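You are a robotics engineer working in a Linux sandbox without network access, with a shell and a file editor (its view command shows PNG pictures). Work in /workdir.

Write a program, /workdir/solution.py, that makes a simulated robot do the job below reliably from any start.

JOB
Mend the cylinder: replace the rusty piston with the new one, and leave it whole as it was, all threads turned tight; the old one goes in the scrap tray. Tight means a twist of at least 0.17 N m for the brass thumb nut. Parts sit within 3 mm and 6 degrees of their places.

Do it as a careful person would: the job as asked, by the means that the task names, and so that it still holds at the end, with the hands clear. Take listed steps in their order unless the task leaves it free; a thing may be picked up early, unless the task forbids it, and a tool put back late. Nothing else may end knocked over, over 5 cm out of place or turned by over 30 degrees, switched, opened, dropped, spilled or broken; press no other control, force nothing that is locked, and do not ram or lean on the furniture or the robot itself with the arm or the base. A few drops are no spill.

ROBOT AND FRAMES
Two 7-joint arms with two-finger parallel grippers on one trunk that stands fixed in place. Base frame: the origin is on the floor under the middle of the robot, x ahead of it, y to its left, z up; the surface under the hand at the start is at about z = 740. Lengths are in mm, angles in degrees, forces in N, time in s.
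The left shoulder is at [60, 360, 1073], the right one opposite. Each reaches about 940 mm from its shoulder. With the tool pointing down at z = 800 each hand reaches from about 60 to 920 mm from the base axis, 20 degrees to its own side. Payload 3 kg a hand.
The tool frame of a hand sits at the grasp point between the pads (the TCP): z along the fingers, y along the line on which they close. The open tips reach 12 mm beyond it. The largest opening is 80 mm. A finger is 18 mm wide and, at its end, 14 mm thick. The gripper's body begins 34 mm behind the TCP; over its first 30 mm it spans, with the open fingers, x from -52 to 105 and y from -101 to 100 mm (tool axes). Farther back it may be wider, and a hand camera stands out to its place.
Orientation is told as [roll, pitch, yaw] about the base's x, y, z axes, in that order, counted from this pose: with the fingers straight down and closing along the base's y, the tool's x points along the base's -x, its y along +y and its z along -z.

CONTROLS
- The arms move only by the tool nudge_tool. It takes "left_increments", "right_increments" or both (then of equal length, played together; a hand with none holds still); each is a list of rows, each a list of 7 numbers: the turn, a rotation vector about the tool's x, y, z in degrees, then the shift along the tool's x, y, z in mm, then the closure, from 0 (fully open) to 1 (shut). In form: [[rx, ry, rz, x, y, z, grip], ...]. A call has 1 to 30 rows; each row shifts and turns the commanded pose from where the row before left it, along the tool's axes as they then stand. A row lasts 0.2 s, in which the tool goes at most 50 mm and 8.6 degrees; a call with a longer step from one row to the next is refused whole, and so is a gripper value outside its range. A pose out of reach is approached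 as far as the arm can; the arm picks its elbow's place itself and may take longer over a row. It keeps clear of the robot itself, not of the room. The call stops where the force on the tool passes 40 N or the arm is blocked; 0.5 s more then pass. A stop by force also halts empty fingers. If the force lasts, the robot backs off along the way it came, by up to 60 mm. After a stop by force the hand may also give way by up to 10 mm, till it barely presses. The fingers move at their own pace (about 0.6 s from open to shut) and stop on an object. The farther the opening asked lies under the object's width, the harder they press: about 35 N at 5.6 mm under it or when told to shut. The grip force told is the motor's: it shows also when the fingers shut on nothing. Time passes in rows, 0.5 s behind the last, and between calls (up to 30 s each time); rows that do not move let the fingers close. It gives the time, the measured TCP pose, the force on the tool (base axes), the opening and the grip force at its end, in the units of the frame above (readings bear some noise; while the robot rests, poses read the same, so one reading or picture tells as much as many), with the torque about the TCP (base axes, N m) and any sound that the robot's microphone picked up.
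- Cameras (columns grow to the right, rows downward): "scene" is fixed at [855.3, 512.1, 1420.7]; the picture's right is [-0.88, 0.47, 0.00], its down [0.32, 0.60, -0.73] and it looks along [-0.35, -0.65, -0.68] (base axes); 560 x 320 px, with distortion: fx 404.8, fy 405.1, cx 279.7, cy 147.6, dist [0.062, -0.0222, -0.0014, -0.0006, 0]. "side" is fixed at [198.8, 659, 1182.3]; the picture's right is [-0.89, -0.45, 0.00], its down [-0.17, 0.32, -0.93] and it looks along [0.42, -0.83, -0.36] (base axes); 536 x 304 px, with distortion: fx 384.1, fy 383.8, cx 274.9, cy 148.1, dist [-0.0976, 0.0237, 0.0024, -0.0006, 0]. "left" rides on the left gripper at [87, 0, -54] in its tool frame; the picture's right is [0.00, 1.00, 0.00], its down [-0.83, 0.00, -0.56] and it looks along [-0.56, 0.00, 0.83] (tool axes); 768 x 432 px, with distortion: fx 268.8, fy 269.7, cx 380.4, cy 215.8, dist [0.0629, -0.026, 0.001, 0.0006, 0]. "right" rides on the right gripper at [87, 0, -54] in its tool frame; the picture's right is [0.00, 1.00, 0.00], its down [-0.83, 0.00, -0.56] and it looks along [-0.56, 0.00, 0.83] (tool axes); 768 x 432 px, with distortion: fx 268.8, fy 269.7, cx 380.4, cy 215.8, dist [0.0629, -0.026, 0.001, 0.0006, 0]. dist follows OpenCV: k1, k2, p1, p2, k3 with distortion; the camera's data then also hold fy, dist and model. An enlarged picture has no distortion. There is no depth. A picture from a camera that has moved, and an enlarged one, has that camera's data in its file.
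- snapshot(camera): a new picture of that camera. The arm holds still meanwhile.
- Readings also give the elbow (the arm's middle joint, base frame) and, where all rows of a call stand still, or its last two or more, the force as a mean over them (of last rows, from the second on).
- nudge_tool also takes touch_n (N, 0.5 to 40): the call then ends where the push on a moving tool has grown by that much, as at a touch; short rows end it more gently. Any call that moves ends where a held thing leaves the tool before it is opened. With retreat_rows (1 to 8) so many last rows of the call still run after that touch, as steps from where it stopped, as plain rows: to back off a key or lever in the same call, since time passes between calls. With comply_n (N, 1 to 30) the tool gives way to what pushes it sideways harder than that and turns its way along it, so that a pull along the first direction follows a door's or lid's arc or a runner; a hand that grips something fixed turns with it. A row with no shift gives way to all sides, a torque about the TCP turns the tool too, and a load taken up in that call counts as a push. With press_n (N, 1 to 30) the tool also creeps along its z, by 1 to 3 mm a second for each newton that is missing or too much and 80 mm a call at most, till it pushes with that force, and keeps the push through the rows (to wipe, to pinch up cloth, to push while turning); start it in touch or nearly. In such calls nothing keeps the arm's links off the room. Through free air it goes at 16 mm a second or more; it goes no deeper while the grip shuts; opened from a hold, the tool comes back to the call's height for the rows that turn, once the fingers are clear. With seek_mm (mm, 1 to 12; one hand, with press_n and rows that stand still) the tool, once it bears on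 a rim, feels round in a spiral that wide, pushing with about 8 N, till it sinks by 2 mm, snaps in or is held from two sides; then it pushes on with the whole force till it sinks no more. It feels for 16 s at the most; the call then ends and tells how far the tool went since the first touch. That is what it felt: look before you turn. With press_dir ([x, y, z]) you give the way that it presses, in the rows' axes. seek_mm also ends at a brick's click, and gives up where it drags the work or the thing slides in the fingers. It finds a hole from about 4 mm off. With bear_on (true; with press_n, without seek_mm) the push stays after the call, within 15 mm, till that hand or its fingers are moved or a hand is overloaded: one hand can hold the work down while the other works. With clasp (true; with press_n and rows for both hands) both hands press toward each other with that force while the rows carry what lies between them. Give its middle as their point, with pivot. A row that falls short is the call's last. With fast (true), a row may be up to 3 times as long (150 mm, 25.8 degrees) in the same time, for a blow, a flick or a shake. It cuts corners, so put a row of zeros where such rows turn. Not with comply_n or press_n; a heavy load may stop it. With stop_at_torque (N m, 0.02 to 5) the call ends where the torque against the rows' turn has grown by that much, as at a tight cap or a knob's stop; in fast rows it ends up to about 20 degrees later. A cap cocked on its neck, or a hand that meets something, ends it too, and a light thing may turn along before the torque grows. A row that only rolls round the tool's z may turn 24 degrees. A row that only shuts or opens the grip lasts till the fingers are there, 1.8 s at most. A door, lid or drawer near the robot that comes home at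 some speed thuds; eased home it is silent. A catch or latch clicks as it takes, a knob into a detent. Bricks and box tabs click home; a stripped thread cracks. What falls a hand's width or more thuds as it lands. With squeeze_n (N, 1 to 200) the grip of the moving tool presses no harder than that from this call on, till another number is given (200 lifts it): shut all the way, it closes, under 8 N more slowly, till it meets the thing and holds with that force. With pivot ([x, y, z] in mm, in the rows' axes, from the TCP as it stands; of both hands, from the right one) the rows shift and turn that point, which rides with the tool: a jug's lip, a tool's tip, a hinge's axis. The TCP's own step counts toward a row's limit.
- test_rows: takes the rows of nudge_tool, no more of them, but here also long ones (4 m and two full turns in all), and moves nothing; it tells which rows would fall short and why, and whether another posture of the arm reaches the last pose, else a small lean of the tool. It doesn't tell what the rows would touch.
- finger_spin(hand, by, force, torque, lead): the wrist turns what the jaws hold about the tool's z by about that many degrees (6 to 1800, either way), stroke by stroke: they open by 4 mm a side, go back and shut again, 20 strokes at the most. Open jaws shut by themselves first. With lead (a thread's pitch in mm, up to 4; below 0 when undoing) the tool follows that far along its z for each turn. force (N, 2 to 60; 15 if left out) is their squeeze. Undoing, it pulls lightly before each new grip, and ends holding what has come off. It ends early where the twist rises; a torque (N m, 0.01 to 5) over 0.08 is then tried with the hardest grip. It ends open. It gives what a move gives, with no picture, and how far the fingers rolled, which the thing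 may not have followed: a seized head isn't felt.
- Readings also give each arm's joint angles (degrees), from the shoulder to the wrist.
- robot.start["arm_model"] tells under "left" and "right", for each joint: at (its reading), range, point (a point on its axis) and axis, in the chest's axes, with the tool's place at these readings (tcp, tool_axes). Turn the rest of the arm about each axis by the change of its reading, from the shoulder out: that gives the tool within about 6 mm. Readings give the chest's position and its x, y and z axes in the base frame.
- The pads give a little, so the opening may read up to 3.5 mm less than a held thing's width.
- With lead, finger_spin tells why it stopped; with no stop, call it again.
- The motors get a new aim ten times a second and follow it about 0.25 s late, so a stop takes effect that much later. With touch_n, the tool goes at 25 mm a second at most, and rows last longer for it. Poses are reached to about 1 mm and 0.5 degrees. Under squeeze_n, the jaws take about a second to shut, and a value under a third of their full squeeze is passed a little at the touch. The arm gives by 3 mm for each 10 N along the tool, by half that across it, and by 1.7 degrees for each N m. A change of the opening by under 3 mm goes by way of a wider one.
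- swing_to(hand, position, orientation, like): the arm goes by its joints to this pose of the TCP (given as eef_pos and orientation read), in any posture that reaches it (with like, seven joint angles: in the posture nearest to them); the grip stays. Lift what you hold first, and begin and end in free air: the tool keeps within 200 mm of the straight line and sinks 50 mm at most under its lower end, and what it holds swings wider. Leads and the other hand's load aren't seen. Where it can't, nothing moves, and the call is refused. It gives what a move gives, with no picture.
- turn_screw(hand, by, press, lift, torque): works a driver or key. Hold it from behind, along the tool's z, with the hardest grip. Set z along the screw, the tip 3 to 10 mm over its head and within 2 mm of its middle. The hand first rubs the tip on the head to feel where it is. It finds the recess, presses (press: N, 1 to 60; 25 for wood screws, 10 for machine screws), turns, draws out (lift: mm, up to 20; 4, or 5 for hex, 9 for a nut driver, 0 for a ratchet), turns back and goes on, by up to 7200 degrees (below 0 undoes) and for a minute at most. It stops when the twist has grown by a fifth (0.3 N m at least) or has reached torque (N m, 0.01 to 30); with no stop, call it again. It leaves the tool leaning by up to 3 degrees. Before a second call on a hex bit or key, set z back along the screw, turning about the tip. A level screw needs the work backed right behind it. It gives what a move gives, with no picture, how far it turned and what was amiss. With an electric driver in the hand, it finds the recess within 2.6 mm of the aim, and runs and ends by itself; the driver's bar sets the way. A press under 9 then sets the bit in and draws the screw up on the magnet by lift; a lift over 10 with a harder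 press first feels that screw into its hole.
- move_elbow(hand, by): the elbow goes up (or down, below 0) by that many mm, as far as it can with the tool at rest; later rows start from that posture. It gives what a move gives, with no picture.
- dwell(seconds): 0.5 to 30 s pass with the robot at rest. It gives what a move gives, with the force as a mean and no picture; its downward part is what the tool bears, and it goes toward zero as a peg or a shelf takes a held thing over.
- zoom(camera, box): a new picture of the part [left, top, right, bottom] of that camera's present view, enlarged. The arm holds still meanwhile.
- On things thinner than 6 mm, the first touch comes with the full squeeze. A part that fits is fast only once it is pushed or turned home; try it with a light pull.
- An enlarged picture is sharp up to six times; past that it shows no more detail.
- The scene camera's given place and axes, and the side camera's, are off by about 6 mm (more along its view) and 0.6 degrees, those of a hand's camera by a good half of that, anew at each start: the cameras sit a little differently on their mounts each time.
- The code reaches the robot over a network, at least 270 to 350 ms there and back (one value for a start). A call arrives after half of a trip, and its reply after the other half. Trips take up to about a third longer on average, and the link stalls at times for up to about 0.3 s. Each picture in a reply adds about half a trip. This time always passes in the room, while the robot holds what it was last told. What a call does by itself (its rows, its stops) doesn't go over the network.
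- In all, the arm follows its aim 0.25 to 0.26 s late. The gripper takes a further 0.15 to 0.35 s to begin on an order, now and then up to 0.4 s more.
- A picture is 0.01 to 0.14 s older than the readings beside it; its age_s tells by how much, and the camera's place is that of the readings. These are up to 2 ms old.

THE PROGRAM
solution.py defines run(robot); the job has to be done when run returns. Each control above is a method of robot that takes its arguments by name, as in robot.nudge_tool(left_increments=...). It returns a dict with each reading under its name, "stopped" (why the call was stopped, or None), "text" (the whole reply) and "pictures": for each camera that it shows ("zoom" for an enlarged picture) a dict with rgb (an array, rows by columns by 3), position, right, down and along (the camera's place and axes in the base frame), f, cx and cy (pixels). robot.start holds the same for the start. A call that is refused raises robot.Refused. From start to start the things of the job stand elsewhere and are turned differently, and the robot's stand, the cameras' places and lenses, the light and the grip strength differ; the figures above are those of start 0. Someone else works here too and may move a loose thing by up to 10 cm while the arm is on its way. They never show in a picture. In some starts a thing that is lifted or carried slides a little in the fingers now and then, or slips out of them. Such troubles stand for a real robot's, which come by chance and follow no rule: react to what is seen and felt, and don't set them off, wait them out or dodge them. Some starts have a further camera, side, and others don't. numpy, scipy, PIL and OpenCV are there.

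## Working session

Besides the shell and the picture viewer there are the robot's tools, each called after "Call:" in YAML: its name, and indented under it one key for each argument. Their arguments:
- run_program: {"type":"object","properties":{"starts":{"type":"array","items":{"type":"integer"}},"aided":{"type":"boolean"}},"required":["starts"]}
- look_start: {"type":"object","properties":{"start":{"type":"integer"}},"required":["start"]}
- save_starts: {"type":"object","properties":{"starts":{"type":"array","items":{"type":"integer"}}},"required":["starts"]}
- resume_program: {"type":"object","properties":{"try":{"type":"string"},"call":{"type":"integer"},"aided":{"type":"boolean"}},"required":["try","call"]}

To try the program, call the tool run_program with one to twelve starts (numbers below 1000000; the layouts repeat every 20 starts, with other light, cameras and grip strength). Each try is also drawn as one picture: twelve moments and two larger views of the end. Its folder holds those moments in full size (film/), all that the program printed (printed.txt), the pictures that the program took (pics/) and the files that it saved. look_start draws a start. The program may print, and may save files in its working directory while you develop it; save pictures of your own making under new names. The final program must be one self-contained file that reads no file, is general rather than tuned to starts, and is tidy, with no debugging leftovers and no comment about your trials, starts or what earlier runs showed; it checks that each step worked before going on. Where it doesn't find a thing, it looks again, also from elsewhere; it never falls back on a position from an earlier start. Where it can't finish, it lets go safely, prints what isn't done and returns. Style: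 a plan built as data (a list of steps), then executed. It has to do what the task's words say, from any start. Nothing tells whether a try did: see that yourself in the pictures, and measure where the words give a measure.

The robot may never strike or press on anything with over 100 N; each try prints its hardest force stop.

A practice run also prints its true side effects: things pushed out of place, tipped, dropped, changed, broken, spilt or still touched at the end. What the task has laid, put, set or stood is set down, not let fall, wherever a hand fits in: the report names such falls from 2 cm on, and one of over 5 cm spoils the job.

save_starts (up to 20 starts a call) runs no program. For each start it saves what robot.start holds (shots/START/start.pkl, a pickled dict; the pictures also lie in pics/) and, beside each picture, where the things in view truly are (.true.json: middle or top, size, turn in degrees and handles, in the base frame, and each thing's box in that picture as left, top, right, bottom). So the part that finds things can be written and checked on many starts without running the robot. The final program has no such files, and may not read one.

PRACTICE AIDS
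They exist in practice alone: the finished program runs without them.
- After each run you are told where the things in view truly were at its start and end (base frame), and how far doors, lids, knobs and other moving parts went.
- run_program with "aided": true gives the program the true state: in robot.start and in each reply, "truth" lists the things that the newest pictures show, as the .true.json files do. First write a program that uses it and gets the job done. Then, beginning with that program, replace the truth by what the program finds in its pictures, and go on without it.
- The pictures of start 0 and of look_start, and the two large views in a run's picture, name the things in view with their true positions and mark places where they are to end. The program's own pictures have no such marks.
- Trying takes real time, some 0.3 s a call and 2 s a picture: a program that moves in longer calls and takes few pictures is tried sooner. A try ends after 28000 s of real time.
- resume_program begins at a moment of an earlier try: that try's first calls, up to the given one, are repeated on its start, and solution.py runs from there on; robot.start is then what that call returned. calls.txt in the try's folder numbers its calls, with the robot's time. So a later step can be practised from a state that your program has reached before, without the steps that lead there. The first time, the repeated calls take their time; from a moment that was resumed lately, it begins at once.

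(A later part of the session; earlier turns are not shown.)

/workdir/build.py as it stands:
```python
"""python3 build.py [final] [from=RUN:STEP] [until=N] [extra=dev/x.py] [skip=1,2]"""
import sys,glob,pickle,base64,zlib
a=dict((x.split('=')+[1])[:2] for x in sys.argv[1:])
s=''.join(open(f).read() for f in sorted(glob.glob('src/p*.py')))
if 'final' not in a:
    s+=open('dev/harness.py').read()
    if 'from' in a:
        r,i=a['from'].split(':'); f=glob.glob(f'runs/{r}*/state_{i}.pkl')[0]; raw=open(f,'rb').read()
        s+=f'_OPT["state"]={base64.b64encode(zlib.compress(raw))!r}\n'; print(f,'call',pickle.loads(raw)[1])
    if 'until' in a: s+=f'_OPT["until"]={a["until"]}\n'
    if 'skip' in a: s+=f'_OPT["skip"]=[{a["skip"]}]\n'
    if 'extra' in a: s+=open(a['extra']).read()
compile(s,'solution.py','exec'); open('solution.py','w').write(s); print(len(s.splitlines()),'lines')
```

```bash
cd /workdir && sed -n 300,600p src/p5.py; cat dev/harness.py
```

```text
        if tool is None:
            raise Setback(f"the {self.arm.name} hand cannot bring the {load.thing.name} to the {place}")
        self.tried.append((self.arm, tool))
        self.skim(raised(tool, height - apply(tool @ load.grip, load.thing.kind.skin)[:, 2].min()))
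        return tool @ load.grip

    def set_down(self, place):
        """Put the load down on the mat or in the tray."""
        arm, load, thing, bench = self.arm, self.load, self.load.thing, self.bench
        goal = self.carry(place, MAT_LEVEL)
        if place == "tray" and not (bench.note_thing(arm.look(), bench.tray)
                                    and bench.in_tray(apply(goal, (0, 0, 45)), 40)):
            raise Setback("the tray is not where it was last seen")
        self.check_grip()
        tool = goal @ inverse(load.grip)
        touched = arm.creep(raised(tool, 10), 4.0, 4.0) or arm.creep(raised(tool, -18), 3.0, 1.5)
        early = arm.pose[2, 3] - tool[2, 3]
        load.exact = load.exact and touched and place == "mat" and early < 6
        if not touched or early > thing.kind.play + 7:
            raise Setback(f"the {thing.name} did not touch down where it should")
        self.let_go()
        if load.exact:
            thing.pose = upright((*thing.pose[:2, 3], MAT_LEVEL), yaw_of(thing.pose))
        thing.sure = load.exact
        arm.rise(arm.pose[2, 3] + HOVER)

    def insert(self):
        """Lower the load into its place on the cylinder; a nut comes to rest on the start of its thread."""
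        def height():
            return (arm.pose @ load.grip)[2, 3] - MAT_LEVEL - seat[2, 3]

        arm, load, thing, bench = self.arm, self.load, self.load.thing, self.bench
        seat = inverse(bench.cylinder) @ self.carry("cylinder", MAT_LEVEL + ROD_TOP + 18)
        self.locate_cylinder()
        self.check_grip()
        proud = THREAD_LENGTH if thing.kind is NUT else 0.0
        arm.approach(raised(bench.cylinder @ seat @ inverse(load.grip), thing.entry + 4))
        arm.creep(raised(arm.pose, proud - 4 - height()), 5.0, 1.5)
        try:
            for remedy in (self.check_grip, arm.feel_for_hole, self.check_grip, arm.feel_for_hole):
                if height() > proud + 2.5:
                    remedy()
            if height() > proud + 2.5:
                raise Setback(f"the {thing.name} does not go into its place")
        except Setback:
            arm.creep(raised(arm.pose, thing.entry + 10 - height()), 15.0)
            raise
        thing.fitted, thing.proud, arm.load = True, proud, None

    # ---- turning a nut

    def over_nut(self, nut, yaw):
        x, y, z = apply(self.bench.pose_of(nut), NUT.hull.max(0) * (0, 0, 1))
        return tool_pose((x, y, max(z, OVER_BUSH)), yaw)

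    def wind_up(self, nut, way, sink=0.0):
        """Open the jaws, roll back for a new stroke and centre on the nut."""
        arm = self.arm
        arm.play([arm.row(shift=(0, 0, sink))] + arm.jaw_rows(NUT.holds[0].opening)
                 + arm.roll_rows(-way * arm.roll_room(-way)))
        arm.approach(self.over_nut(nut, tool_yaw(arm.pose)))

    def turn(self, nut, angle, pace, squeeze, then=(), **options):
        """Grip a nut and turn it clockwise by an angle; gives how far the hand went and whether the twist stopped it."""
        arm, before = self.arm, self.arm.yaw()
        gripping = arm.jaw_rows(0) if arm.closure < 1 else []
        stopped = arm.play(gripping + arm.roll_rows(angle, pace) + [arm.row(shift=(0, 0, z)) for z in then],
                           squeeze_n=squeeze, **options)
        self.check_width(nut, NUT.holds[0])
        angle = before - arm.yaw()
        nut.proud = min(THREAD_LENGTH, nut.proud - THREAD_PITCH * angle / 360)
        return angle, "torque grew" in (stopped or "")

    def unscrew(self, nut):
        """Turn a nut back, stroke by stroke, until a light pull shows that it is free."""
        arm, pull = self.arm, 0.0
        for _ in range(MOST_STROKES):
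            self.wind_up(nut, -1, pull)
            angle = arm.roll_room(-1)
            pull = 3.0 if nut.proud + THREAD_PITCH * angle / 360 > THREAD_LENGTH else 0.0
            self.turn(nut, -angle, 24.0, TURNING_SQUEEZE, then=(-pull, 0, 0, 0) if pull else ())
            if pull and arm.force[2] > -2:
                arm.play([arm.row(shift=(0, 0, -1.5))] + [arm.row()] * 3, squeeze_n=FULL_SQUEEZE)
                if arm.force[2] > -2:
                    return
        raise Setback(f"the {nut.name} does not come off")

    def screw_down(self, nut, angle, pace, squeeze):
        """Turn a nut down, stroke by stroke, by an angle or until it is snug; gives how far it went."""
        arm, done = self.arm, 0.0
        for _ in range(MOST_STROKES):
            if arm.roll_room(1) < 30:
                self.wind_up(nut, 1)
            stroke, snug = self.turn(nut, min(angle - done, arm.roll_room(1)), pace, squeeze, stop_at_torque=SNUG_TWIST)
            done += stroke
            if snug or done > angle - 8:
                return done
        raise Setback(f"the {nut.name} does not turn down")

    def reach_for_nut(self, nut):
        """Bring the open jaws round a nut on its stud, with room to turn it either way."""
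        self.use_nearest(self.bench.pose_of(nut)[:3, 3])
        self.reach_for(nut, NUT.holds[0], self.over_nut(nut, self.arm.middle_yaw(self.over_nut(nut, 0)) + 60))

    def leave_nut(self, nut):
        """Let go of a nut and look down on it; gives how far over its seat it is."""
        arm, pose = self.arm, self.bench.pose_of(nut)
        arm.set_jaws(NUT.holds[0].opening)
        arm.rise(arm.pose[2, 3] + HOVER)
        view = arm.look(apply(pose, NUT.hull), 14.0)
        patch = self.bench.patch_of(view, nut, pose, 10.0)
        if patch is None:
            raise Setback(f"the {nut.name} does not show on its stud")
        return nut.proud + fit_outline(NUT, [(view, patch)], pose, (0.2, 0.2, 10, 0, 0, 0))[0][2, 3] - pose[2, 3]

    # ---- the steps

    def calibrate(self):
        """Find how the hand cameras really sit, and the cylinder's exact place, from views of the two nuts."""
        bench, seen, miss = self.bench, [], np.inf
        if bench.cylinder is None:
            self.survey()
        for arm in sorted(self.arms, key=lambda arm: arm is not self.arm):
            self.use(arm)
            for turn, height, aside in CALIBRATION_VIEWS:
                self.travel(self.viewpoint(apply(bench.cylinder, (0, 0, NUT_SEAT + 10)), turn, height, aside))
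                view = arm.look(np.concatenate([apply(bench.pose_of(nut), NUT.hull) for nut in bench.nuts]), 20.0)
                patches = [(view.patch_of(NUT, bench.pose_of(nut), 18.0), nut) for nut in bench.nuts]
                seen += [(arm.name, view, patch, nut) for patch, nut in patches if patch]
                if len(seen) >= 2:
                    corrections, bench.cylinder, miss = fit_cameras(seen, bench.cylinder)
                    for each in self.arms:
                        each.correction = corrections.get(each.name, np.eye(4))
        if len(seen) < 12 or miss > 0.35:
            for arm in self.arms:
                arm.correction = np.eye(4)
            bench.cylinder = None
            raise Setback("the views of the nuts do not agree")

    def find_spare(self, name):
        self.overview()
        self.find(self.bench.things[name])

    def set_aside(self, name):
        thing = self.bench.things[name]
        if not (self.load or thing.fitted or thing.sure):
            self.find(thing)
        if self.load or not self.bench.stands_on_mat(thing):
            self.take(thing, "mat")
            self.set_down("mat")
            self.locate(thing) if thing.sure else self.find(thing)
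        if thing.fitted or thing.pose[2, 3] > MAT_LEVEL + 30:
            raise Setback(f"the {name} is not on the mat")

    def scrap(self, name):
        bench, thing = self.bench, self.bench.things[name]
        if not (self.load or thing.fitted or thing.sure):
            self.find(thing)
        if self.load or not bench.in_tray(bench.pose_of(thing)[:3, 3]) or self.planner(thing).pick("tray", self.arm):
            self.take(thing, "tray")
            self.set_down("tray")
            self.find(thing)
        if thing.fitted or not bench.in_tray(thing.pose[:3, 3]):
            raise Setback(f"the {name} is not in the tray")

    def fit(self, name):
        thing = self.bench.things[name]
        self.take(thing, "cylinder")
        opening = self.load.hold.opening
        self.insert()
        self.arm.set_jaws(opening)
        self.arm.rise(self.free_height(self.arm.pose))

    def screw_on(self, name):
        """Run a nut down to just short of the cover, which one nut alone would tilt."""
        nut = self.bench.things[name]
        self.take(nut, "cylinder")
        self.insert()
        self.screw_down(nut, 360 * THREAD_LENGTH / THREAD_PITCH - SHORT_OF_SEAT, 24.0, TURNING_SQUEEZE)
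        proud = self.leave_nut(nut)
        if proud > 2.0:
            nut.proud = proud
            raise Setback(f"the {name} stopped short of the cover")

    def seat_cover(self):
        """Draw the cover down flat: one nut is eased back until the other meets it after a short turn."""
        first, second = self.bench.nuts
        for _ in range(4):
            self.reach_for_nut(first)
            self.screw_down(first, 720.0, 4.0, FULL_SQUEEZE)
            self.turn(first, -25.0, 8.0, FULL_SQUEEZE)
            self.leave_nut(first)
            self.reach_for_nut(second)
            angle = self.screw_down(second, 720.0, 4.0, FULL_SQUEEZE)
            self.leave_nut(second)
            if angle < 130:
                return
        raise Setback("the cover does not come down flat")

    def tighten(self, name):
        """Turn a nut on in small steps until it bears the full twist."""
        nut, twists = self.bench.things[name], [0.0]
        self.reach_for_nut(nut)
        while np.mean(twists[-2:]) < TIGHT_TWIST and len(twists) < 45:
            self.turn(nut, 2.0, 2.0, FULL_SQUEEZE)
            twists.append(self.arm.twist)
        if abs(self.leave_nut(nut)) > 2.5 or np.mean(twists[-2:]) < TIGHT_TWIST:
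            raise Setback(f"the {name} is not tight yet")

    def stand_clear(self):
        self.use(None)

    def recover(self):
        """After a setback: open fingers that hold nothing loose, and get up out of the way."""
        arm = self.arm
        if arm is None or self.bench.cylinder is None:
            return
        if not arm.load and arm.closure > 0.99:
            arm.set_jaws(min(80.0, arm.opening + 9))
        for each in self.arms:
            if each.stuck:
                each.unknot()
        arm.rise(self.free_height(arm.pose))
        self.use(arm)

    def put_load_away(self):
        """Stand the load on the mat, or failing that lower it on to whatever is under it."""
        try:
            if self.load:
                self.set_down("mat")
        finally:
            if self.load:
                self.arm.creep(raised(self.arm.pose, TABLE_LEVEL - self.arm.pose[2, 3]), 4.0, 3.0)
                self.let_go()

    def give_up(self):
        """Put down whatever is held and take the hands away."""
        for action in (self.recover, self.put_load_away, self.stand_clear):
            try:
                action()
            except Exception as trouble:
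                print(f"While stopping: {trouble}")


@dataclass(frozen=True)
class Step:
    words: str
    skill: callable
    subjects: tuple = ()


PLAN = [
    Step("find the cylinder and the tray", Job.survey),
    Step("calibrate the hand cameras", Job.calibrate),
    Step("find the new piston", Job.find_spare, ("new piston",)),
    Step("take off the first nut", Job.set_aside, ("first nut",)),
    Step("take off the second nut", Job.set_aside, ("second nut",)),
    Step("take off the cover", Job.set_aside, ("cover",)),
    Step("put the rusty piston in the tray", Job.scrap, ("rusty piston",)),
    Step("fit the new piston", Job.fit, ("new piston",)),
    Step("fit the cover", Job.fit, ("cover",)),
    Step("screw on the first nut", Job.screw_on, ("first nut",)),
    Step("screw on the second nut", Job.screw_on, ("second nut",)),
    Step("draw the cover down flat", Job.seat_cover),
    Step("tighten the first nut", Job.tighten, ("first nut",)),
    Step("tighten the second nut", Job.tighten, ("second nut",)),
    Step("take the hands away", Job.stand_clear),
]
ATTEMPTS = 8


def carry_out(job, step):
    """Try a step until it works; gives whether it did."""
    job.tried.clear()
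    for attempt in range(ATTEMPTS):
        try:
            if attempt:
                job.recover()
            step.skill(job, *step.subjects)
            return True
        except Exception as setback:
            print(f"Setback while trying to {step.words}: {setback}.")
    return False


def run(robot):
    job = Job(robot)
    for index, step in enumerate(PLAN):
        if not carry_out(job, step):
            job.give_up()
            print("Not done: " + "; ".join(later.words for later in PLAN[index:]) + ".")
            return
    print("The cylinder is mended.")


# ================================================================ development harness (not part of the final program)
import pickle as _pk, base64 as _b64, zlib as _zl, traceback as _tb, builtins as _bi, time as _time
np.set_printoptions(precision=2, suppress=True, linewidth=200)
_OPT = {}
_LOG = []


def _log(*a):
    _LOG.append(" ".join(map(str, a)))


def print(*a):
    import sys
    if sys.exc_info()[0] not in (None, Setback):
        _bi.print("BUG", _tb.format_exc()[-700:])
        _log(_tb.format_exc())
    _log(*a)
    _bi.print(*a)


def _p(pose):
    if pose is None:
        return "None"
    if pose[2, 2] < -0.3:
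        return f"{pose[:3, 3]} tyaw {tool_yaw(pose):.1f} lean {lean_of(pose):.1f}"
    return f"{pose[:3, 3]} yaw {yaw_of(pose):.2f} tilt {tilt_of(pose):.1f}"


class _Spy:
    def __init__(self, robot, count):
        self._r, self.count, self.start, self.Refused = robot, count, robot.start, robot.Refused
        self.truth, self.pics, self.last_truth, self.keys = {}, [], [], set()

    def __getattr__(self, name):
        def call(**k):
            self.count += 1
            d = getattr(self._r, name)(**k)
            hand = next((h for h in ("left", "right") if f"{h}_increments" in k), None)
            if hand:
                o = {a: b for a, b in k.items() if "incr" not in a}
                g = lambda key: d.get(f"{hand}_{key}")
                _log(f"  #{self.count} t{d['time']} {hand[0]} n{len(k[hand + '_increments'])} {o or ''} p{g('eef_pos')} o{g('orientation')} "
                     f"F{g('mean force') or g('ft_force')} Tz{g('wrist_torque')[2]} op{g('opening')} J{[round(v) for v in g('joint angles')]} E{[round(v) for v in g('elbow')]}"
                     + (f" STOP {d['stopped'].replace('the force on the tool changed by as much as was asked', 'TOUCH').split('; the commanded')[0][:260]}" if d["stopped"] else ""))
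                if "seek_mm" in k or _OPT.get("text") or any(w in d["text"] for w in ("crack", "thud", "click", "sound", "heard")):
                    _log("     TEXT", " | ".join(l for l in d["text"].split("\n") if not l.startswith(("left_", "right_", "chest")))[:600])
                if "crack" in d["text"]:
                    print("CRACK at", self.count)
            else:
                _log(f"  #{self.count} {name} {k}")
                for pic in d.get("pictures", {}).values():
                    self.pics.append((self.count, k.get("camera"), {**pic, "truth": d.get("truth")}))
            if not hand:
                self.last_truth = d.get("truth") or []
            for t in d.get("truth") or []:
                if "centre" in t:
                    key = (t["name"], tuple(t["centre"]), t["tilt"], t["yaw"])
                    if not hand and key not in self.truth:
                        self.truth[key] = 1
                        _log("     TRUTH", *key)
            return d
        return call


def _dump(job):
    b = job.bench
    return dict(arm=job.arm and job.arm.name,
                arms={a.name: {**{k: v for k, v in a.__dict__.items() if k not in ("robot", "lens", "load")},
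                               "lens": a.lens.__dict__} for a in job.arms},
                things={n: {k: v for k, v in t.__dict__.items() if k in ("fitted", "proud", "pose", "sure")} for n, t in b.things.items()},
                bench={k: v for k, v in b.__dict__.items() if k not in ("things", "nuts", "tray", "cover")})


def _load(state, robot):
    job = Job.__new__(Job)
    job.bench, job.arms, job.tried = Bench(), [], []
    job.bench.__dict__.update(state["bench"])
    for n, t in state["things"].items():
        job.bench.things[n].__dict__.update(t)
    for n, d in state["arms"].items():
        a = Arm.__new__(Arm)
        job.arms.append(a)
        a.__dict__.update(d)
        a.lens = Lens.__new__(Lens)
        a.lens.__dict__.update(d["lens"])
        a.robot, a.load = robot, None
    job.arm = next((a for a in job.arms if a.name == state["arm"]), None)
    return job


def _trace(owner, name, show):
    inner = owner[name] if isinstance(owner, dict) else getattr(owner, name)

    def outer(*a, **k):
        t = _time.process_time()
        r = inner(*a, **k)
        t = _time.process_time() - t
        text = show(r, *a)
        if text is not None:
            _log(f"     {name}:", text, f"({t:.1f}s)" if t > 1 else "")
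        return r
    owner.__setitem__(name, outer) if isinstance(owner, dict) else setattr(owner, name, outer)


def _ld(load):
    return f"hold {load.hold.centre} short {load.hold.short} exact {load.exact} grip turn {turn_of(load.grip @ FINGERS_DOWN)}"


_trace(globals(), "fit_cameras", lambda r, seen, c: f"n{len(seen)} " + " ".join(f"{k} {v[:3, 3]} {turn_of(v)}" for k, v in r[0].items()) + f" cyl {_p(r[1])} miss {r[2]:.2f}")
_trace(globals(), "fit_plate", lambda r, v, pl, g, *a: f"{pl[0]} {_p(r)}" + ("" if r is None else f" d {r[:2, 3] - g[:2, 3]} {yaw_of(r) - yaw_of(g):.2f}"))
_trace(globals(), "fit_outline", lambda r, kind, seen, g, sp, *a: None if sp[3] > 30 or sp[5] > 30 else f"{kind.colour} n{len(seen)} {_p(r[0])} miss {r[1]:.2f} d {r[0][:3, 3] - g[:3, 3]}")
_trace(globals(), "measure", lambda r, kind, seen, *a: f"{kind.colour} n{len(seen)} {_p(r)}" + ("" if r is None else f" axis {r[:3, 2]}"))
_trace(Bench, "candidates", lambda r, b, t, v: f"{t.name} " + " ".join(str(p.round()) for p in r))
_trace(Bench, "settle", lambda r, b, t, p: f"{t.name} fitted {t.fitted} proud {t.proud:.1f} {_p(t.pose)}")
_trace(Bench, "take_in", lambda r, b, v: "; ".join(f"{t.name} {t.pose[:3, 3].round()}{'' if t.sure else '?'}" for t in r))
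_trace(Job, "see_grip", lambda r, job: f"{r[:3, 3]} vs grip {job.load.grip[:3, 3]} turn {turn_of(inverse(job.load.grip) @ r)}")
_trace(Planner, "pick", lambda r, pl, place, a: f"{pl.thing.name} -> {place}: " + (f"{r[0].name} {_p(r[2])} {_ld(r[1])}" if r else "None"))
_trace(Job, "carry", lambda r, job, *a: _p(r))
_trace(Job, "turn", lambda r, job, nut, *a: f"{r[0]:.1f} {'STOPPED' * r[1]} proud {nut.proud:.2f} twist {job.arm.twist:.2f}")
_trace(Job, "leave_nut", lambda r, job, nut: f"{nut.name} seen {r:.2f} reckoned {nut.proud:.2f}")


def run(robot):
    first, count = 0, 0
    if "state" in _OPT:
        first, count, state = _pk.loads(_zl.decompress(_b64.b64decode(_OPT["state"])))
    spy = _OPT["spy"] = _Spy(robot, count)
    job = _load(state, spy) if "state" in _OPT else Job(spy)
    try:
        if "before" in _OPT:
            _OPT["before"](job)
        for index, step in list(enumerate(PLAN))[first:_OPT.get("until")]:
            if index in _OPT.get("skip", ()):
                continue
            _log(f"STEP {index} at call {spy.count}: {step.words}")
            _pk.dump((index, spy.count, _dump(job)), open(f"state_{index}.pkl", "wb"))
            if not carry_out(job, step):
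                job.give_up()
                print("Not done from", step.words)
                return
        _pk.dump((index + 1, spy.count, _dump(job)), open(f"state_{index + 1}.pkl", "wb"))
        if "after" in _OPT:
            _OPT["after"](job)
        print("FINISHED at call", spy.count)
    except Exception:
        print(_tb.format_exc())
    finally:
        _pk.dump(spy.pics, open("pics.pkl", "wb"))
        open("log.txt", "w").write("\n".join(_LOG) + "\n")
```

```bash
cd /workdir && cp -r src src_024 && python3 build.py
```

```text
1991 lines
```

Call:
run_program:
  starts: [120,121,122,123,124,125,126,127,128,129,130,131]

```text
start 120: the program ran to its end; ended at 783 s after 338 calls; force stops 0; side effects: none; picture: runs/025_start120/film.png
truly, at the start (base frame, mm): demonstration cylinder middle [517.0, 32.0, 805.0], turned -100.0 degrees; new piston middle [601.0, 180.0, 799.0], turned 34.0 degrees; cylinder cover middle [517.0, 32.0, 841.0], turned -100.0 degrees; brass thumb nut middle [525.0, 75.0, 855.0], turned -100.0 degrees; brass thumb nut middle [510.0, -11.0, 855.0], turned -100.0 degrees; rusty piston middle [517.0, 32.0, 833.0], turned -100.0 degrees; scrap tray top [628.0, -216.0, 756.0], turned 93.0 degrees; scrap tray middle [628.0, -216.0, 767.0], turned -87.0 degrees; cylinder service board middle [555.0, 31.0, 746.0], turned -87.0 degrees; cylinder leaflet middle [861.0, 11.0, 873.0], turned -91.0 degrees
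truly, at the end (base frame, mm): demonstration cylinder middle [517.0, 32.0, 805.0], turned -100.0 degrees; new piston middle [517.0, 32.0, 833.0], turned 39.0 degrees; cylinder cover middle [517.0, 32.0, 841.0], turned -100.0 degrees; brass thumb nut middle [524.0, 76.0, 855.0], turned -99.0 degrees; brass thumb nut middle [509.0, -11.0, 855.0], turned 73.0 degrees; rusty piston middle [628.0, -213.0, 803.0], turned -103.0 degrees; scrap tray top [628.0, -216.0, 756.0], turned 93.0 degrees; yellow light sensor middle [494.0, 719.0, 749.0], turned -15.0 degrees
FINISHED at call 338

start 121: the program ran to its end; ended at 724 s after 321 calls; force stops 0; side effects: none; picture: runs/025_start121/film.png
truly, at the start (base frame, mm): demonstration cylinder middle [665.0, 10.0, 805.0], turned -65.0 degrees; new piston middle [843.0, 146.0, 799.0], turned -16.0 degrees; cylinder cover middle [665.0, 10.0, 841.0], turned -65.0 degrees; brass thumb nut middle [646.0, 49.0, 855.0], turned -65.0 degrees; brass thumb nut middle [683.0, -30.0, 855.0], turned -65.0 degrees; rusty piston middle [665.0, 10.0, 833.0], turned -65.0 degrees; scrap tray top [757.0, -242.0, 756.0], turned 89.0 degrees; scrap tray middle [757.0, -242.0, 767.0], turned -91.0 degrees; cylinder service board middle [701.0, 9.0, 746.0], turned -91.0 degrees
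truly, at the end (base frame, mm): demonstration cylinder middle [665.0, 9.0, 805.0], turned -65.0 degrees; new piston middle [665.0, 9.0, 833.0], turned -21.0 degrees; cylinder cover middle [665.0, 9.0, 841.0], turned -65.0 degrees; brass thumb nut middle [646.0, 49.0, 855.0], turned 51.0 degrees; brass thumb nut middle [684.0, -30.0, 855.0], turned 68.0 degrees; rusty piston middle [756.0, -241.0, 803.0], turned -62.0 degrees; scrap tray top [757.0, -243.0, 756.0], turned 89.0 degrees
FINISHED at call 321

start 122: the program ran to its end; ended at 836 s after 365 calls; force stops 0; side effects: none; picture: runs/025_start122/film.png
truly, at the start (base frame, mm): demonstration cylinder middle [650.0, 0.0, 805.0], turned -123.0 degrees; new piston middle [678.0, 280.0, 799.0], turned -33.0 degrees; cylinder cover middle [650.0, 0.0, 841.0], turned -123.0 degrees; brass thumb nut middle [674.0, 37.0, 855.0], turned -123.0 degrees; brass thumb nut middle [626.0, -37.0, 855.0], turned -123.0 degrees; rusty piston middle [650.0, 0.0, 833.0], turned -123.0 degrees; scrap tray top [713.0, -235.0, 756.0], turned 91.0 degrees; scrap tray middle [713.0, -235.0, 767.0], turned -89.0 degrees; cylinder service board middle [649.0, 14.0, 746.0], turned -89.0 degrees
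truly, at the end (base frame, mm): demonstration cylinder middle [650.0, 0.0, 805.0], turned -123.0 degrees; new piston middle [650.0, 0.0, 833.0], turned -67.0 degrees; cylinder cover middle [651.0, 0.0, 841.0], turned -123.0 degrees; brass thumb nut middle [674.0, 37.0, 855.0], turned -10.0 degrees; brass thumb nut middle [626.0, -37.0, 855.0], turned 6.0 degrees; rusty piston middle [705.0, -237.0, 769.0], turned 12.0 degrees; scrap tray top [713.0, -235.0, 756.0], turned 91.0 degrees
Setback while trying to put the rusty piston in the tray: the rusty piston slipped out of the fingers.
FINISHED at call 365

start 123: the program ran to its end; ended at 710 s after 326 calls; force stops 0; side effects: none; picture: runs/025_start123/film.png
truly, at the start (base frame, mm): demonstration cylinder middle [488.0, 65.0, 805.0], turned -89.0 degrees; new piston middle [607.0, 26.0, 799.0], turned 174.0 degrees; cylinder cover middle [488.0, 65.0, 841.0], turned -89.0 degrees; brass thumb nut middle [487.0, 109.0, 855.0], turned -89.0 degrees; brass thumb nut middle [488.0, 21.0, 855.0], turned -89.0 degrees; rusty piston middle [488.0, 65.0, 833.0], turned -89.0 degrees; scrap tray top [565.0, -271.0, 756.0], turned 91.0 degrees; cylinder leaflet middle [817.0, 206.0, 873.0], turned -90.0 degrees; scrap tray middle [565.0, -271.0, 767.0], turned -89.0 degrees; cylinder service board middle [499.0, -22.0, 746.0], turned -89.0 degrees
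truly, at the end (base frame, mm): demonstration cylinder middle [487.0, 65.0, 805.0], turned -89.0 degrees; new piston middle [487.0, 65.0, 833.0], turned 173.0 degrees; cylinder cover middle [488.0, 65.0, 841.0], turned -89.0 degrees; brass thumb nut middle [487.0, 109.0, 855.0], turned 19.0 degrees; brass thumb nut middle [488.0, 21.0, 855.0], turned 4.0 degrees; rusty piston middle [565.0, -268.0, 803.0], turned -87.0 degrees; scrap tray top [565.0, -270.0, 756.0], turned 91.0 degrees
FINISHED at call 326

start 124: the program ran to its end; ended at 686 s after 305 calls; force stops 0; side effects: none; picture: runs/025_start124/film.png
truly, at the start (base frame, mm): demonstration cylinder middle [495.0, -128.0, 805.0], turned -100.0 degrees; new piston middle [625.0, -88.0, 799.0], turned -173.0 degrees; cylinder cover middle [495.0, -128.0, 841.0], turned -100.0 degrees; brass thumb nut middle [503.0, -85.0, 855.0], turned -100.0 degrees; brass thumb nut middle [487.0, -171.0, 855.0], turned -100.0 degrees; rusty piston middle [495.0, -128.0, 833.0], turned -100.0 degrees; scrap tray top [547.0, -334.0, 756.0], turned 90.0 degrees; cylinder leaflet middle [824.0, -83.0, 873.0], turned -75.0 degrees; scrap tray middle [547.0, -334.0, 767.0], turned -90.0 degrees; cylinder service board middle [486.0, -84.0, 746.0], turned -90.0 degrees
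truly, at the end (base frame, mm): demonstration cylinder middle [495.0, -128.0, 805.0], turned -100.0 degrees; new piston middle [494.0, -128.0, 833.0], turned -168.0 degrees; cylinder cover middle [495.0, -129.0, 841.0], turned -100.0 degrees; brass thumb nut middle [503.0, -84.0, 856.0], turned 63.0 degrees; brass thumb nut middle [401.0, -289.0, 759.0], turned -60.0 degrees; rusty piston middle [547.0, -330.0, 803.0], turned -105.0 degrees; scrap tray top [547.0, -334.0, 756.0], turned 90.0 degrees; yellow light sensor middle [444.0, 668.0, 749.0], turned -15.0 degrees; scrap tray middle [547.0, -334.0, 767.0], turned -90.0 degrees
on-int of type 'numpy.bool'.
BUG n.py", line 1449, in take
    stop = next((to for to in (place, *STOPS) if planner.delivery(self.arm, self.load, to)[1] is not None), "mat")
  File "solution.py", line 1449, in <genexpr>
    stop = next((to for to in (place, *STOPS) if planner.delivery(self.arm, self.load, to)[1] is not None), "mat")
                                                 ~~~~~~~~~~~~~~~~^^^^^^^^^^^^^^^^^^^^^^^^^
  File "solution.py", line 1199, in delivery
    return self.best_tool(arm, load, self.goals(place) * load.exact, kind.is_round, wound=wound, near=None if wound else near)
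                                     ~~~~~~~~~~~~~~~~~~^~~~~~~~~~~~
TypeError: can't multiply sequence by non-int of type 'numpy.bool'

Setback while trying to screw on the second nut: can't multiply sequence by non-int of type 'numpy.bool'.
BUG n.py", line 1449, in take
    stop = next((to for to in (place, *STOPS) if planner.delivery(self.arm, self.load, to)[1] is not None), "mat")
  File "solution.py", line 1449, in <genexpr>
    stop = next((to for to in (place, *STOPS) if planner.delivery(self.arm, self.load, to)[1] is not None), "mat")
                                                 ~~~~~~~~~~~~~~~~^^^^^^^^^^^^^^^^^^^^^^^^^
  File "solution.py", line 1199, in delivery
    return self.best_tool(arm, load, self.goals(place) * load.exact, kind.is_round, wound=wound, near=None if wound else near)
                                     ~~~~~~~~~~~~~~~~~~^~~~~~~~~~~~
TypeError: can't multiply sequence by non-int of type 'numpy.bool'

Setback while trying to screw on the second nut: can't multiply sequence by non-int of type 'numpy.bool'.
BUG n.py", line 1449, in take
    stop = next((to for to in (place, *STOPS) if planner.delivery(self.arm, self.load, to)[1] is not None), "mat")
  File "solution.py", line 1449, in <genexpr>
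    stop = next((to for to in (place, *STOPS) if planner.delivery(self.arm, self.load, to)[1] is not None), "mat")
                                                 ~~~~~~~~~~~~~~~~^^^^^^^^^^^^^^^^^^^^^^^^^
  File "solution.py", line 1199, in delivery
    return self.best_tool(arm, load, self.goals(place) * load.exact, kind.is_round, wound=wound, near=None if wound else near)
                                     ~~~~~~~~~~~~~~~~~~^~~~~~~~~~~~
TypeError: can't multiply sequence by non-int of type 'numpy.bool'

Setback while trying to screw on the second nut: can't multiply sequence by non-int of type 'numpy.bool'.
Not done from screw on the second nut

start 125: the program ran to its end; ended at 813 s after 347 calls; force stops 0; side effects: none; picture: runs/025_start125/film.png
truly, at the start (base frame, mm): demonstration cylinder middle [545.0, 12.0, 805.0], turned -59.0 degrees; new piston middle [702.0, -30.0, 799.0], turned 45.0 degrees; cylinder cover middle [545.0, 12.0, 841.0], turned -59.0 degrees; brass thumb nut middle [522.0, 50.0, 855.0], turned -59.0 degrees; brass thumb nut middle [567.0, -26.0, 855.0], turned -59.0 degrees; rusty piston middle [545.0, 12.0, 833.0], turned -59.0 degrees; scrap tray top [622.0, -273.0, 756.0], turned 91.0 degrees; scrap tray middle [622.0, -273.0, 767.0], turned -89.0 degrees; cylinder service board middle [556.0, -24.0, 746.0], turned -89.0 degrees
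truly, at the end (base frame, mm): demonstration cylinder middle [544.0, 12.0, 805.0], turned -59.0 degrees; new piston middle [544.0, 12.0, 833.0], turned 45.0 degrees; cylinder cover middle [545.0, 12.0, 841.0], turned -59.0 degrees; brass thumb nut middle [522.0, 50.0, 855.0], turned 24.0 degrees; brass thumb nut middle [567.0, -26.0, 855.0], turned 17.0 degrees; rusty piston middle [622.0, -272.0, 803.0], turned -60.0 degrees; scrap tray top [622.0, -273.0, 756.0], turned 91.0 degrees; yellow light sensor middle [494.0, 669.0, 749.0], turned -15.0 degrees
FINISHED at call 347

start 126: the program ran to its end; ended at 765 s after 350 calls; force stops 0; side effects: none; picture: runs/025_start126/film.png
truly, at the start (base frame, mm): demonstration cylinder middle [541.0, 241.0, 805.0], turned -99.0 degrees; new piston middle [598.0, 386.0, 799.0], turned -10.0 degrees; cylinder cover middle [541.0, 241.0, 841.0], turned -99.0 degrees; brass thumb nut middle [548.0, 284.0, 855.0], turned -99.0 degrees; brass thumb nut middle [534.0, 197.0, 855.0], turned -99.0 degrees; rusty piston middle [541.0, 241.0, 833.0], turned -99.0 degrees; scrap tray top [565.0, -82.0, 756.0], turned 92.0 degrees; scrap tray middle [565.0, -82.0, 767.0], turned -88.0 degrees; cylinder service board middle [495.0, 165.0, 746.0], turned -88.0 degrees; cylinder leaflet middle [813.0, 34.0, 873.0], turned -91.0 degrees; yellow light sensor middle [444.0, 768.0, 749.0], turned -15.0 degrees; purple mini valve middle [578.0, 770.0, 749.0], turned 10.0 degrees
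truly, at the end (base frame, mm): demonstration cylinder middle [540.0, 240.0, 805.0], turned -100.0 degrees; new piston middle [540.0, 240.0, 833.0], turned -13.0 degrees; cylinder cover middle [540.0, 240.0, 841.0], turned -99.0 degrees; brass thumb nut middle [548.0, 284.0, 855.0], turned -37.0 degrees; brass thumb nut middle [533.0, 197.0, 855.0], turned 22.0 degrees; rusty piston middle [564.0, -79.0, 803.0], turned -104.0 degrees; scrap tray top [565.0, -82.0, 756.0], turned 92.0 degrees
Setback while trying to fit the new piston: the new piston slipped out of the fingers.
FINISHED at call 350

start 127: the program ran to its end; ended at 829 s after 361 calls; force stops 0; side effects: none; picture: runs/025_start127/film.png
truly, at the start (base frame, mm): demonstration cylinder middle [549.0, 111.0, 805.0], turned -137.0 degrees; new piston middle [742.0, 181.0, 799.0], turned -107.0 degrees; cylinder cover middle [549.0, 111.0, 841.0], turned -137.0 degrees; brass thumb nut middle [582.0, 141.0, 855.0], turned -137.0 degrees; brass thumb nut middle [517.0, 81.0, 855.0], turned -137.0 degrees; rusty piston middle [549.0, 111.0, 833.0], turned -137.0 degrees; scrap tray top [649.0, -158.0, 756.0], turned 91.0 degrees; scrap tray middle [649.0, -158.0, 767.0], turned -89.0 degrees; cylinder service board middle [586.0, 91.0, 746.0], turned -89.0 degrees
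truly, at the end (base frame, mm): demonstration cylinder middle [549.0, 112.0, 805.0], turned -137.0 degrees; new piston middle [549.0, 112.0, 833.0], turned -140.0 degrees; cylinder cover middle [549.0, 111.0, 841.0], turned -137.0 degrees; brass thumb nut middle [581.0, 142.0, 855.0], turned -2.0 degrees; brass thumb nut middle [517.0, 82.0, 855.0], turned -8.0 degrees; rusty piston middle [647.0, -155.0, 803.0], turned -135.0 degrees; scrap tray top [649.0, -158.0, 756.0], turned 91.0 degrees
Setback while trying to screw on the second nut: the second nut is not as it was last seen.
FINISHED at call 361

start 128: the program ran to its end; ended at 901 s after 384 calls; force stops 0; side effects: none; picture: runs/025_start128/film.png
truly, at the start (base frame, mm): demonstration cylinder middle [701.0, 59.0, 805.0], turned -89.0 degrees; new piston middle [636.0, 357.0, 799.0], turned -27.0 degrees; cylinder cover middle [701.0, 59.0, 841.0], turned -89.0 degrees; brass thumb nut middle [700.0, 103.0, 855.0], turned -89.0 degrees; brass thumb nut middle [701.0, 15.0, 855.0], turned -89.0 degrees; rusty piston middle [701.0, 59.0, 833.0], turned -89.0 degrees; scrap tray top [723.0, -118.0, 756.0], turned 92.0 degrees; scrap tray middle [723.0, -118.0, 767.0], turned -88.0 degrees; cylinder service board middle [655.0, 130.0, 746.0], turned -88.0 degrees
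truly, at the end (base frame, mm): demonstration cylinder middle [700.0, 59.0, 805.0], turned -89.0 degrees; new piston middle [700.0, 59.0, 833.0], turned -27.0 degrees; cylinder cover middle [700.0, 59.0, 841.0], turned -90.0 degrees; brass thumb nut middle [700.0, 103.0, 855.0], turned 69.0 degrees; brass thumb nut middle [701.0, 15.0, 855.0], turned 68.0 degrees; rusty piston middle [722.0, -119.0, 803.0], turned -90.0 degrees; scrap tray top [723.0, -118.0, 756.0], turned 92.0 degrees
Setback while trying to take off the first nut: the first nut slipped out of the fingers.
FINISHED at call 384

start 129: the program ran to its end; ended at 789 s after 347 calls; force stops 0; side effects: none; picture: runs/025_start129/film.png
truly, at the start (base frame, mm): demonstration cylinder middle [461.0, -138.0, 805.0], turned -85.0 degrees; new piston middle [602.0, 4.0, 799.0], turned -50.0 degrees; cylinder cover middle [461.0, -138.0, 841.0], turned -85.0 degrees; brass thumb nut middle [457.0, -94.0, 855.0], turned -85.0 degrees; brass thumb nut middle [465.0, -182.0, 855.0], turned -85.0 degrees; rusty piston middle [461.0, -138.0, 833.0], turned -85.0 degrees; scrap tray top [558.0, -344.0, 756.0], turned 92.0 degrees; scrap tray middle [558.0, -344.0, 767.0], turned -88.0 degrees; cylinder service board middle [490.0, -96.0, 746.0], turned -88.0 degrees; cylinder leaflet middle [843.0, -48.0, 873.0], turned -86.0 degrees
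truly, at the end (base frame, mm): demonstration cylinder middle [461.0, -138.0, 805.0], turned -85.0 degrees; new piston middle [461.0, -138.0, 833.0], turned -44.0 degrees; cylinder cover middle [461.0, -138.0, 841.0], turned -85.0 degrees; brass thumb nut middle [457.0, -94.0, 855.0], turned 78.0 degrees; brass thumb nut middle [465.0, -182.0, 855.0], turned 35.0 degrees; rusty piston middle [556.0, -344.0, 803.0], turned -89.0 degrees; scrap tray top [558.0, -344.0, 756.0], turned 92.0 degrees; yellow light sensor middle [444.0, 668.0, 749.0], turned -15.0 degrees; scrap tray middle [558.0, -344.0, 767.0], turned -88.0 degrees
Setback while trying to fit the cover: the cover slipped out of the fingers.
FINISHED at call 347

start 130: the program ran to its end; ended at 720 s after 312 calls; force stops 0; side effects: none; picture: runs/025_start130/film.png
truly, at the start (base frame, mm): demonstration cylinder middle [528.0, -7.0, 805.0], turned -123.0 degrees; new piston middle [524.0, 248.0, 799.0], turned -93.0 degrees; cylinder cover middle [528.0, -7.0, 841.0], turned -123.0 degrees; brass thumb nut middle [552.0, 29.0, 855.0], turned -123.0 degrees; brass thumb nut middle [504.0, -44.0, 855.0], turned -123.0 degrees; rusty piston middle [528.0, -7.0, 833.0], turned -123.0 degrees; scrap tray top [569.0, -296.0, 756.0], turned 92.0 degrees; scrap tray middle [569.0, -296.0, 767.0], turned -88.0 degrees; cylinder leaflet middle [845.0, -81.0, 873.0], turned -83.0 degrees; cylinder service board middle [500.0, -48.0, 746.0], turned -88.0 degrees
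truly, at the end (base frame, mm): demonstration cylinder middle [528.0, -8.0, 805.0], turned -124.0 degrees; new piston middle [527.0, -8.0, 833.0], turned -97.0 degrees; cylinder cover middle [527.0, -7.0, 841.0], turned -123.0 degrees; brass thumb nut middle [552.0, 29.0, 855.0], turned -75.0 degrees; brass thumb nut middle [503.0, -45.0, 855.0], turned -16.0 degrees; rusty piston middle [567.0, -296.0, 803.0], turned -134.0 degrees; scrap tray top [569.0, -296.0, 756.0], turned 92.0 degrees; yellow light sensor middle [444.0, 618.0, 749.0], turned -15.0 degrees; purple mini valve middle [578.0, 620.0, 749.0], turned 10.0 degrees; scrap tray middle [569.0, -296.0, 767.0], turned -88.0 degrees
FINISHED at call 312

start 131: the program ran to its end; ended at 791 s after 322 calls; force stops 0; side effects: none; picture: runs/025_start131/film.png
truly, at the start (base frame, mm): demonstration cylinder middle [669.0, 157.0, 805.0], turned -139.0 degrees; new piston middle [677.0, 300.0, 799.0], turned -17.0 degrees; cylinder cover middle [669.0, 157.0, 841.0], turned -139.0 degrees; brass thumb nut middle [702.0, 186.0, 855.0], turned -139.0 degrees; brass thumb nut middle [635.0, 128.0, 855.0], turned -139.0 degrees; rusty piston middle [669.0, 157.0, 833.0], turned -139.0 degrees; scrap tray top [711.0, -70.0, 756.0], turned 89.0 degrees; scrap tray middle [711.0, -70.0, 767.0], turned -91.0 degrees; cylinder service board middle [654.0, 181.0, 746.0], turned -91.0 degrees; cylinder leaflet middle [961.0, 7.0, 873.0], turned -81.0 degrees
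truly, at the end (base frame, mm): demonstration cylinder middle [669.0, 157.0, 805.0], turned -139.0 degrees; new piston middle [669.0, 157.0, 833.0], turned -21.0 degrees; cylinder cover middle [669.0, 157.0, 841.0], turned -140.0 degrees; brass thumb nut middle [702.0, 186.0, 855.0], turned -19.0 degrees; brass thumb nut middle [635.0, 128.0, 855.0], turned 16.0 degrees; rusty piston middle [710.0, -70.0, 803.0], turned -136.0 degrees; scrap tray top [712.0, -70.0, 756.0], turned 89.0 degrees
FINISHED at call 322
```

```bash
cd /workdir && grep -n "STEP\|Setback" runs/025_start124/log.txt | head -40; awk '/STEP 10/{f=1} f' runs/025_start124/log.txt | cut -c1-230 | head -50
```

```text
1:STEP 0 at call 0: find the cylinder and the tray
7:STEP 1 at call 3: calibrate the hand cameras
39:STEP 2 at call 24: find the new piston
59:STEP 3 at call 36: take off the first nut
114:STEP 4 at call 72: take off the second nut
167:STEP 5 at call 105: take off the cover
196:STEP 6 at call 122: put the rusty piston in the tray
233:STEP 7 at call 148: fit the new piston
262:STEP 8 at call 166: fit the cover
271:Setback while trying to fit the cover: the cover is not as it was last seen.
355:STEP 9 at call 227: screw on the first nut
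412:STEP 10 at call 263: screw on the second nut
449:Setback while trying to screw on the second nut: the second nut does not go into its place.
472:Setback while trying to screw on the second nut: can't multiply sequence by non-int of type 'numpy.bool'.
494:Setback while trying to screw on the second nut: can't multiply sequence by non-int of type 'numpy.bool'.
516:Setback while trying to screw on the second nut: can't multiply sequence by non-int of type 'numpy.bool'.
538:Setback while trying to screw on the second nut: can't multiply sequence by non-int of type 'numpy.bool'.
560:Setback while trying to screw on the second nut: can't multiply sequence by non-int of type 'numpy.bool'.
582:Setback while trying to screw on the second nut: can't multiply sequence by non-int of type 'numpy.bool'.
604:Setback while trying to screw on the second nut: can't multiply sequence by non-int of type 'numpy.bool'.
STEP 10 at call 263: screw on the second nut
  #264 t619.7 l n4  p[412.3, -33.9, 1009.0] o[-0.2, -0.2, -48.0] F[0.0, 0.7, -0.3] Tz0.01 op32.7 J[33, 1, 15, 127, 0, 52, 0] E[119, 298, 1386]
  #265 snapshot {'camera': 'left'}
     fit_plate: 80.0 [ 494.01 -127.48  752.  ] yaw -99.97 tilt 0.0 d [-1.12  0.49] 0.24 
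     take_in: second nut [ 380. -269.  752.]; scrap tray [ 546. -331.  752.] 
     pick: second nut -> cylinder: left [ 380.11 -269.42  767.  ] tyaw 0.1 lean 0.0 hold (0, 0, 9.25) short 5.75 exact True grip turn [0. 0. 0.] 
  #266 t623.8 l n12  p[379.7, -269.8, 820.4] o[0.0, 0.1, -0.1] F[-0.2, -0.5, 0.5] Tz0.01 op32.7 J[54, 46, 11, 88, -11, 47, 69] E[214, 120, 1230]
  #267 zoom {'camera': 'left', 'box': [317, 162, 448, 294]}
     fit_outline: brass n1 [ 379.86 -269.8   752.  ] yaw 15.10 tilt 0.0 miss 0.11 d [-0.25 -0.38  0.  ] 
  #268 t626.7 l n8 {'touch_n': 6.0} p[380.4, -268.5, 781.9] o[0.0, 0.1, -0.1] F[0.2, -0.8, 0.0] Tz0.05 op32.7 J[55, 51, 10, 87, -11, 44, 69] E[219, 110, 1210]
  #269 t628.1 l n3 {'touch_n': 6.0} p[379.7, -270.2, 767.0] o[0.1, -0.2, 0.3] F[0.6, -0.2, -0.5] Tz0.06 op32.7 J[55, 52, 10, 86, -11, 43, 70] E[219, 107, 1200]
  #270 t629.5 l n1 {'squeeze_n': 200.0} p[379.4, -270.4, 767.0] o[0.0, -0.1, 0.3] F[0.31, -0.26, 0.31] Tz0.03 op23.8 J[55, 52, 10, 86, -11, 43, 70] E[219, 107, 1200]
  #271 t630.9 l n3 {'touch_n': 9.0} p[379.3, -270.2, 775.5] o[0.1, -0.1, 0.3] F[-0.4, -0.6, -0.3] Tz-0.01 op23.4 J[55, 52, 10, 86, -11, 43, 70] E[220, 111, 1203]
  #272 zoom {'camera': 'left', 'box': [281, 226, 486, 427]}
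     fit_outline: brass n1 [ 379.4  -270.37  752.72] yaw 0.24 tilt 0.6 miss 0.09 d [-0.4  -0.08 -7.79] 
     see_grip: [-0.02 -0.08 22.79] vs grip [-0.44  0.   15.  ] turn [0.   0.76 0.  ] 
  #273 t634.5 l n11  p[486.8, -171.5, 914.0] o[-0.2, -0.1, 49.5] F[-0.7, -0.4, -1.5] Tz-0.01 op23.4 J[51, 33, 0, 95, 0, 52, 101] E[211, 172, 1293]
     carry: [ 487.34 -171.28  848.  ] yaw 49.79 tilt 0.0 
  #274 zoom {'camera': 'left', 'box': [210, 33, 587, 396]}
     fit_plate: 80.0 [ 495.15 -127.8   752.  ] yaw -100.06 tilt 0.0 d [0.02 0.18] 0.16 
  #275 zoom {'camera': 'left', 'box': [288, 212, 478, 399]}
     fit_outline: brass n1 [ 486.69 -171.6   888.68] yaw 49.46 tilt 0.9 miss 0.08 d [-0.02 -0.14 -2.86] 
     see_grip: [ 0.1  -0.15 25.65] vs grip [-0.44  0.   15.  ] turn [ 0.    0.99 -0.  ] 
  #276 t637.1 l n4 {'touch_n': 6.0} p[486.7, -171.9, 893.9] o[-0.1, -0.1, 50.0] F[0.0, -0.2, -0.9] Tz0.0 op23.4 J[51, 35, 0, 96, 0, 50, 102] E[213, 166, 1289]
  #277 t638.5 l n3 {'touch_n': 6.0} p[487.0, -171.7, 880.3] o[0.2, -0.6, 50.0] F[-0.8, 0.3, -2.3] Tz0.0 op23.4 J[51, 36, 0, 95, -1, 49, 102] E[219, 164, 1281]
  #278 t640.2 l n9 {'touch_n': 5.0} p[486.9, -171.7, 879.2] o[0.1, -0.5, 50.0] F[-0.4, 0.5, -0.4] Tz0.06 op23.4 J[51, 36, 0, 96, -1, 49, 102] E[219, 164, 1281] STOP stopped in row 5 (left hand): TOUCH
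  #279 zoom {'camera': 'left', 'box': [290, 208, 475, 390]}
     fit_outline: brass n1 [ 486.83 -171.21  854.36] yaw 49.97 tilt 0.3 miss 0.04 d [0.06 0.15 0.89] 
     see_grip: [-0.06 -0.09 24.77] vs grip [-0.36 -0.07 17.87] turn [-0.    0.57  0.  ] 
  #280 t646.2 l n3 {'press_n': 8.0, 'seek_mm': 4.0, 'press_dir': [0.008726535498373936, -0.001745261909142121, 0.9999604000354536]} p[486.9, -171.8, 879.0] o[0.2, -0.5, 50.0] F[-0.63, 1.02, 7.28] Tz0.0 op23.4 J[51, 36, 0, 95, -1, 
     TEXT time: 646.2 | left joints allow a turn about the tool's z of: [340.0, -40.0] | the left tool went since the first touch: [0.0, 0.0, -0.2] | stopped in row 3 (left hand): it sank and bears again, or is held from two sides
  #281 zoom {'camera': 'left', 'box': [290, 209, 476, 393]}
     fit_outline: brass n1 [ 486.74 -171.15  854.34] yaw 49.97 tilt 0.3 miss 0.05 d [0.01 0.08 0.19] 
     see_grip: [-0.13 -0.05 24.58] vs grip [-0.51 -0.01 16.98] turn [-0.    0.71  0.  ] 
  #282 t651.2 l n3 {'press_n': 8.0, 'seek_mm': 4.0, 'press_dir': [0.008726535498373935, -0.0034905185019137937, 0.9999558309539393]} p[486.8, -171.7, 878.9] o[-0.3, -0.5, 50.0] F[-0.94, 0.94, 6.73] Tz0.01 op23.4 J[51, 36, 0, 96, -
     TEXT time: 651.2 | left joints allow a turn about the tool's z of: [340.0, -40.0] | the left tool went since the first touch: [-0.1, 0.0, -0.1] | stopped in row 3 (left hand): it sank and bears again, or is held from two side
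  #283 t652.4 l n2 {'touch_n': 15.0} p[486.8, -171.8, 885.6] o[-0.3, -0.5, 50.0] F[-0.5, 0.9, -1.7] Tz0.0 op23.4 J[51, 35, 0, 96, -1, 49, 102] E[213, 166, 1285]
Setback while trying to screw on the second nut: the second nut does not go into its place.
  #284 t653.6 l n2  p[486.7, -171.3, 914.8] o[-0.3, -0.5, 50.0] F[-0.5, 0.3, -0.7] Tz0.02 op23.4 J[51, 33, 0, 96, -1, 52, 102] E[212, 172, 1294]
  #285 t657.0 l n13  p[411.6, -34.9, 1010.5] o[0.0, -0.1, -48.3] F[-0.1, 0.1, -1.0] Tz0.07 op23.4 J[36, 1, 12, 127, 0, 52, 0] E[121, 295, 1386]
  #286 snapshot {'camera': 'left'}
     fit_plate: 80.0 [ 494.35 -127.89  752.  ] yaw -100.09 tilt 0.0 d [-0.79  0.09] 0.12 
     take_in: second nut [412. -35. 994.] 
Traceback (most recent call last):
  File "solution.py", line 1826, in carry_out
    step.skill(job, *step.subjects)
    ~~~~~~~~~~^^^^^^^^^^^^^^^^^^^^^
  File "solution.py", line 1724, in screw_on
    self.take(nut, "cylinder")
    ~~~~~~~~~^^^^^^^^^^^^^^^^^
```

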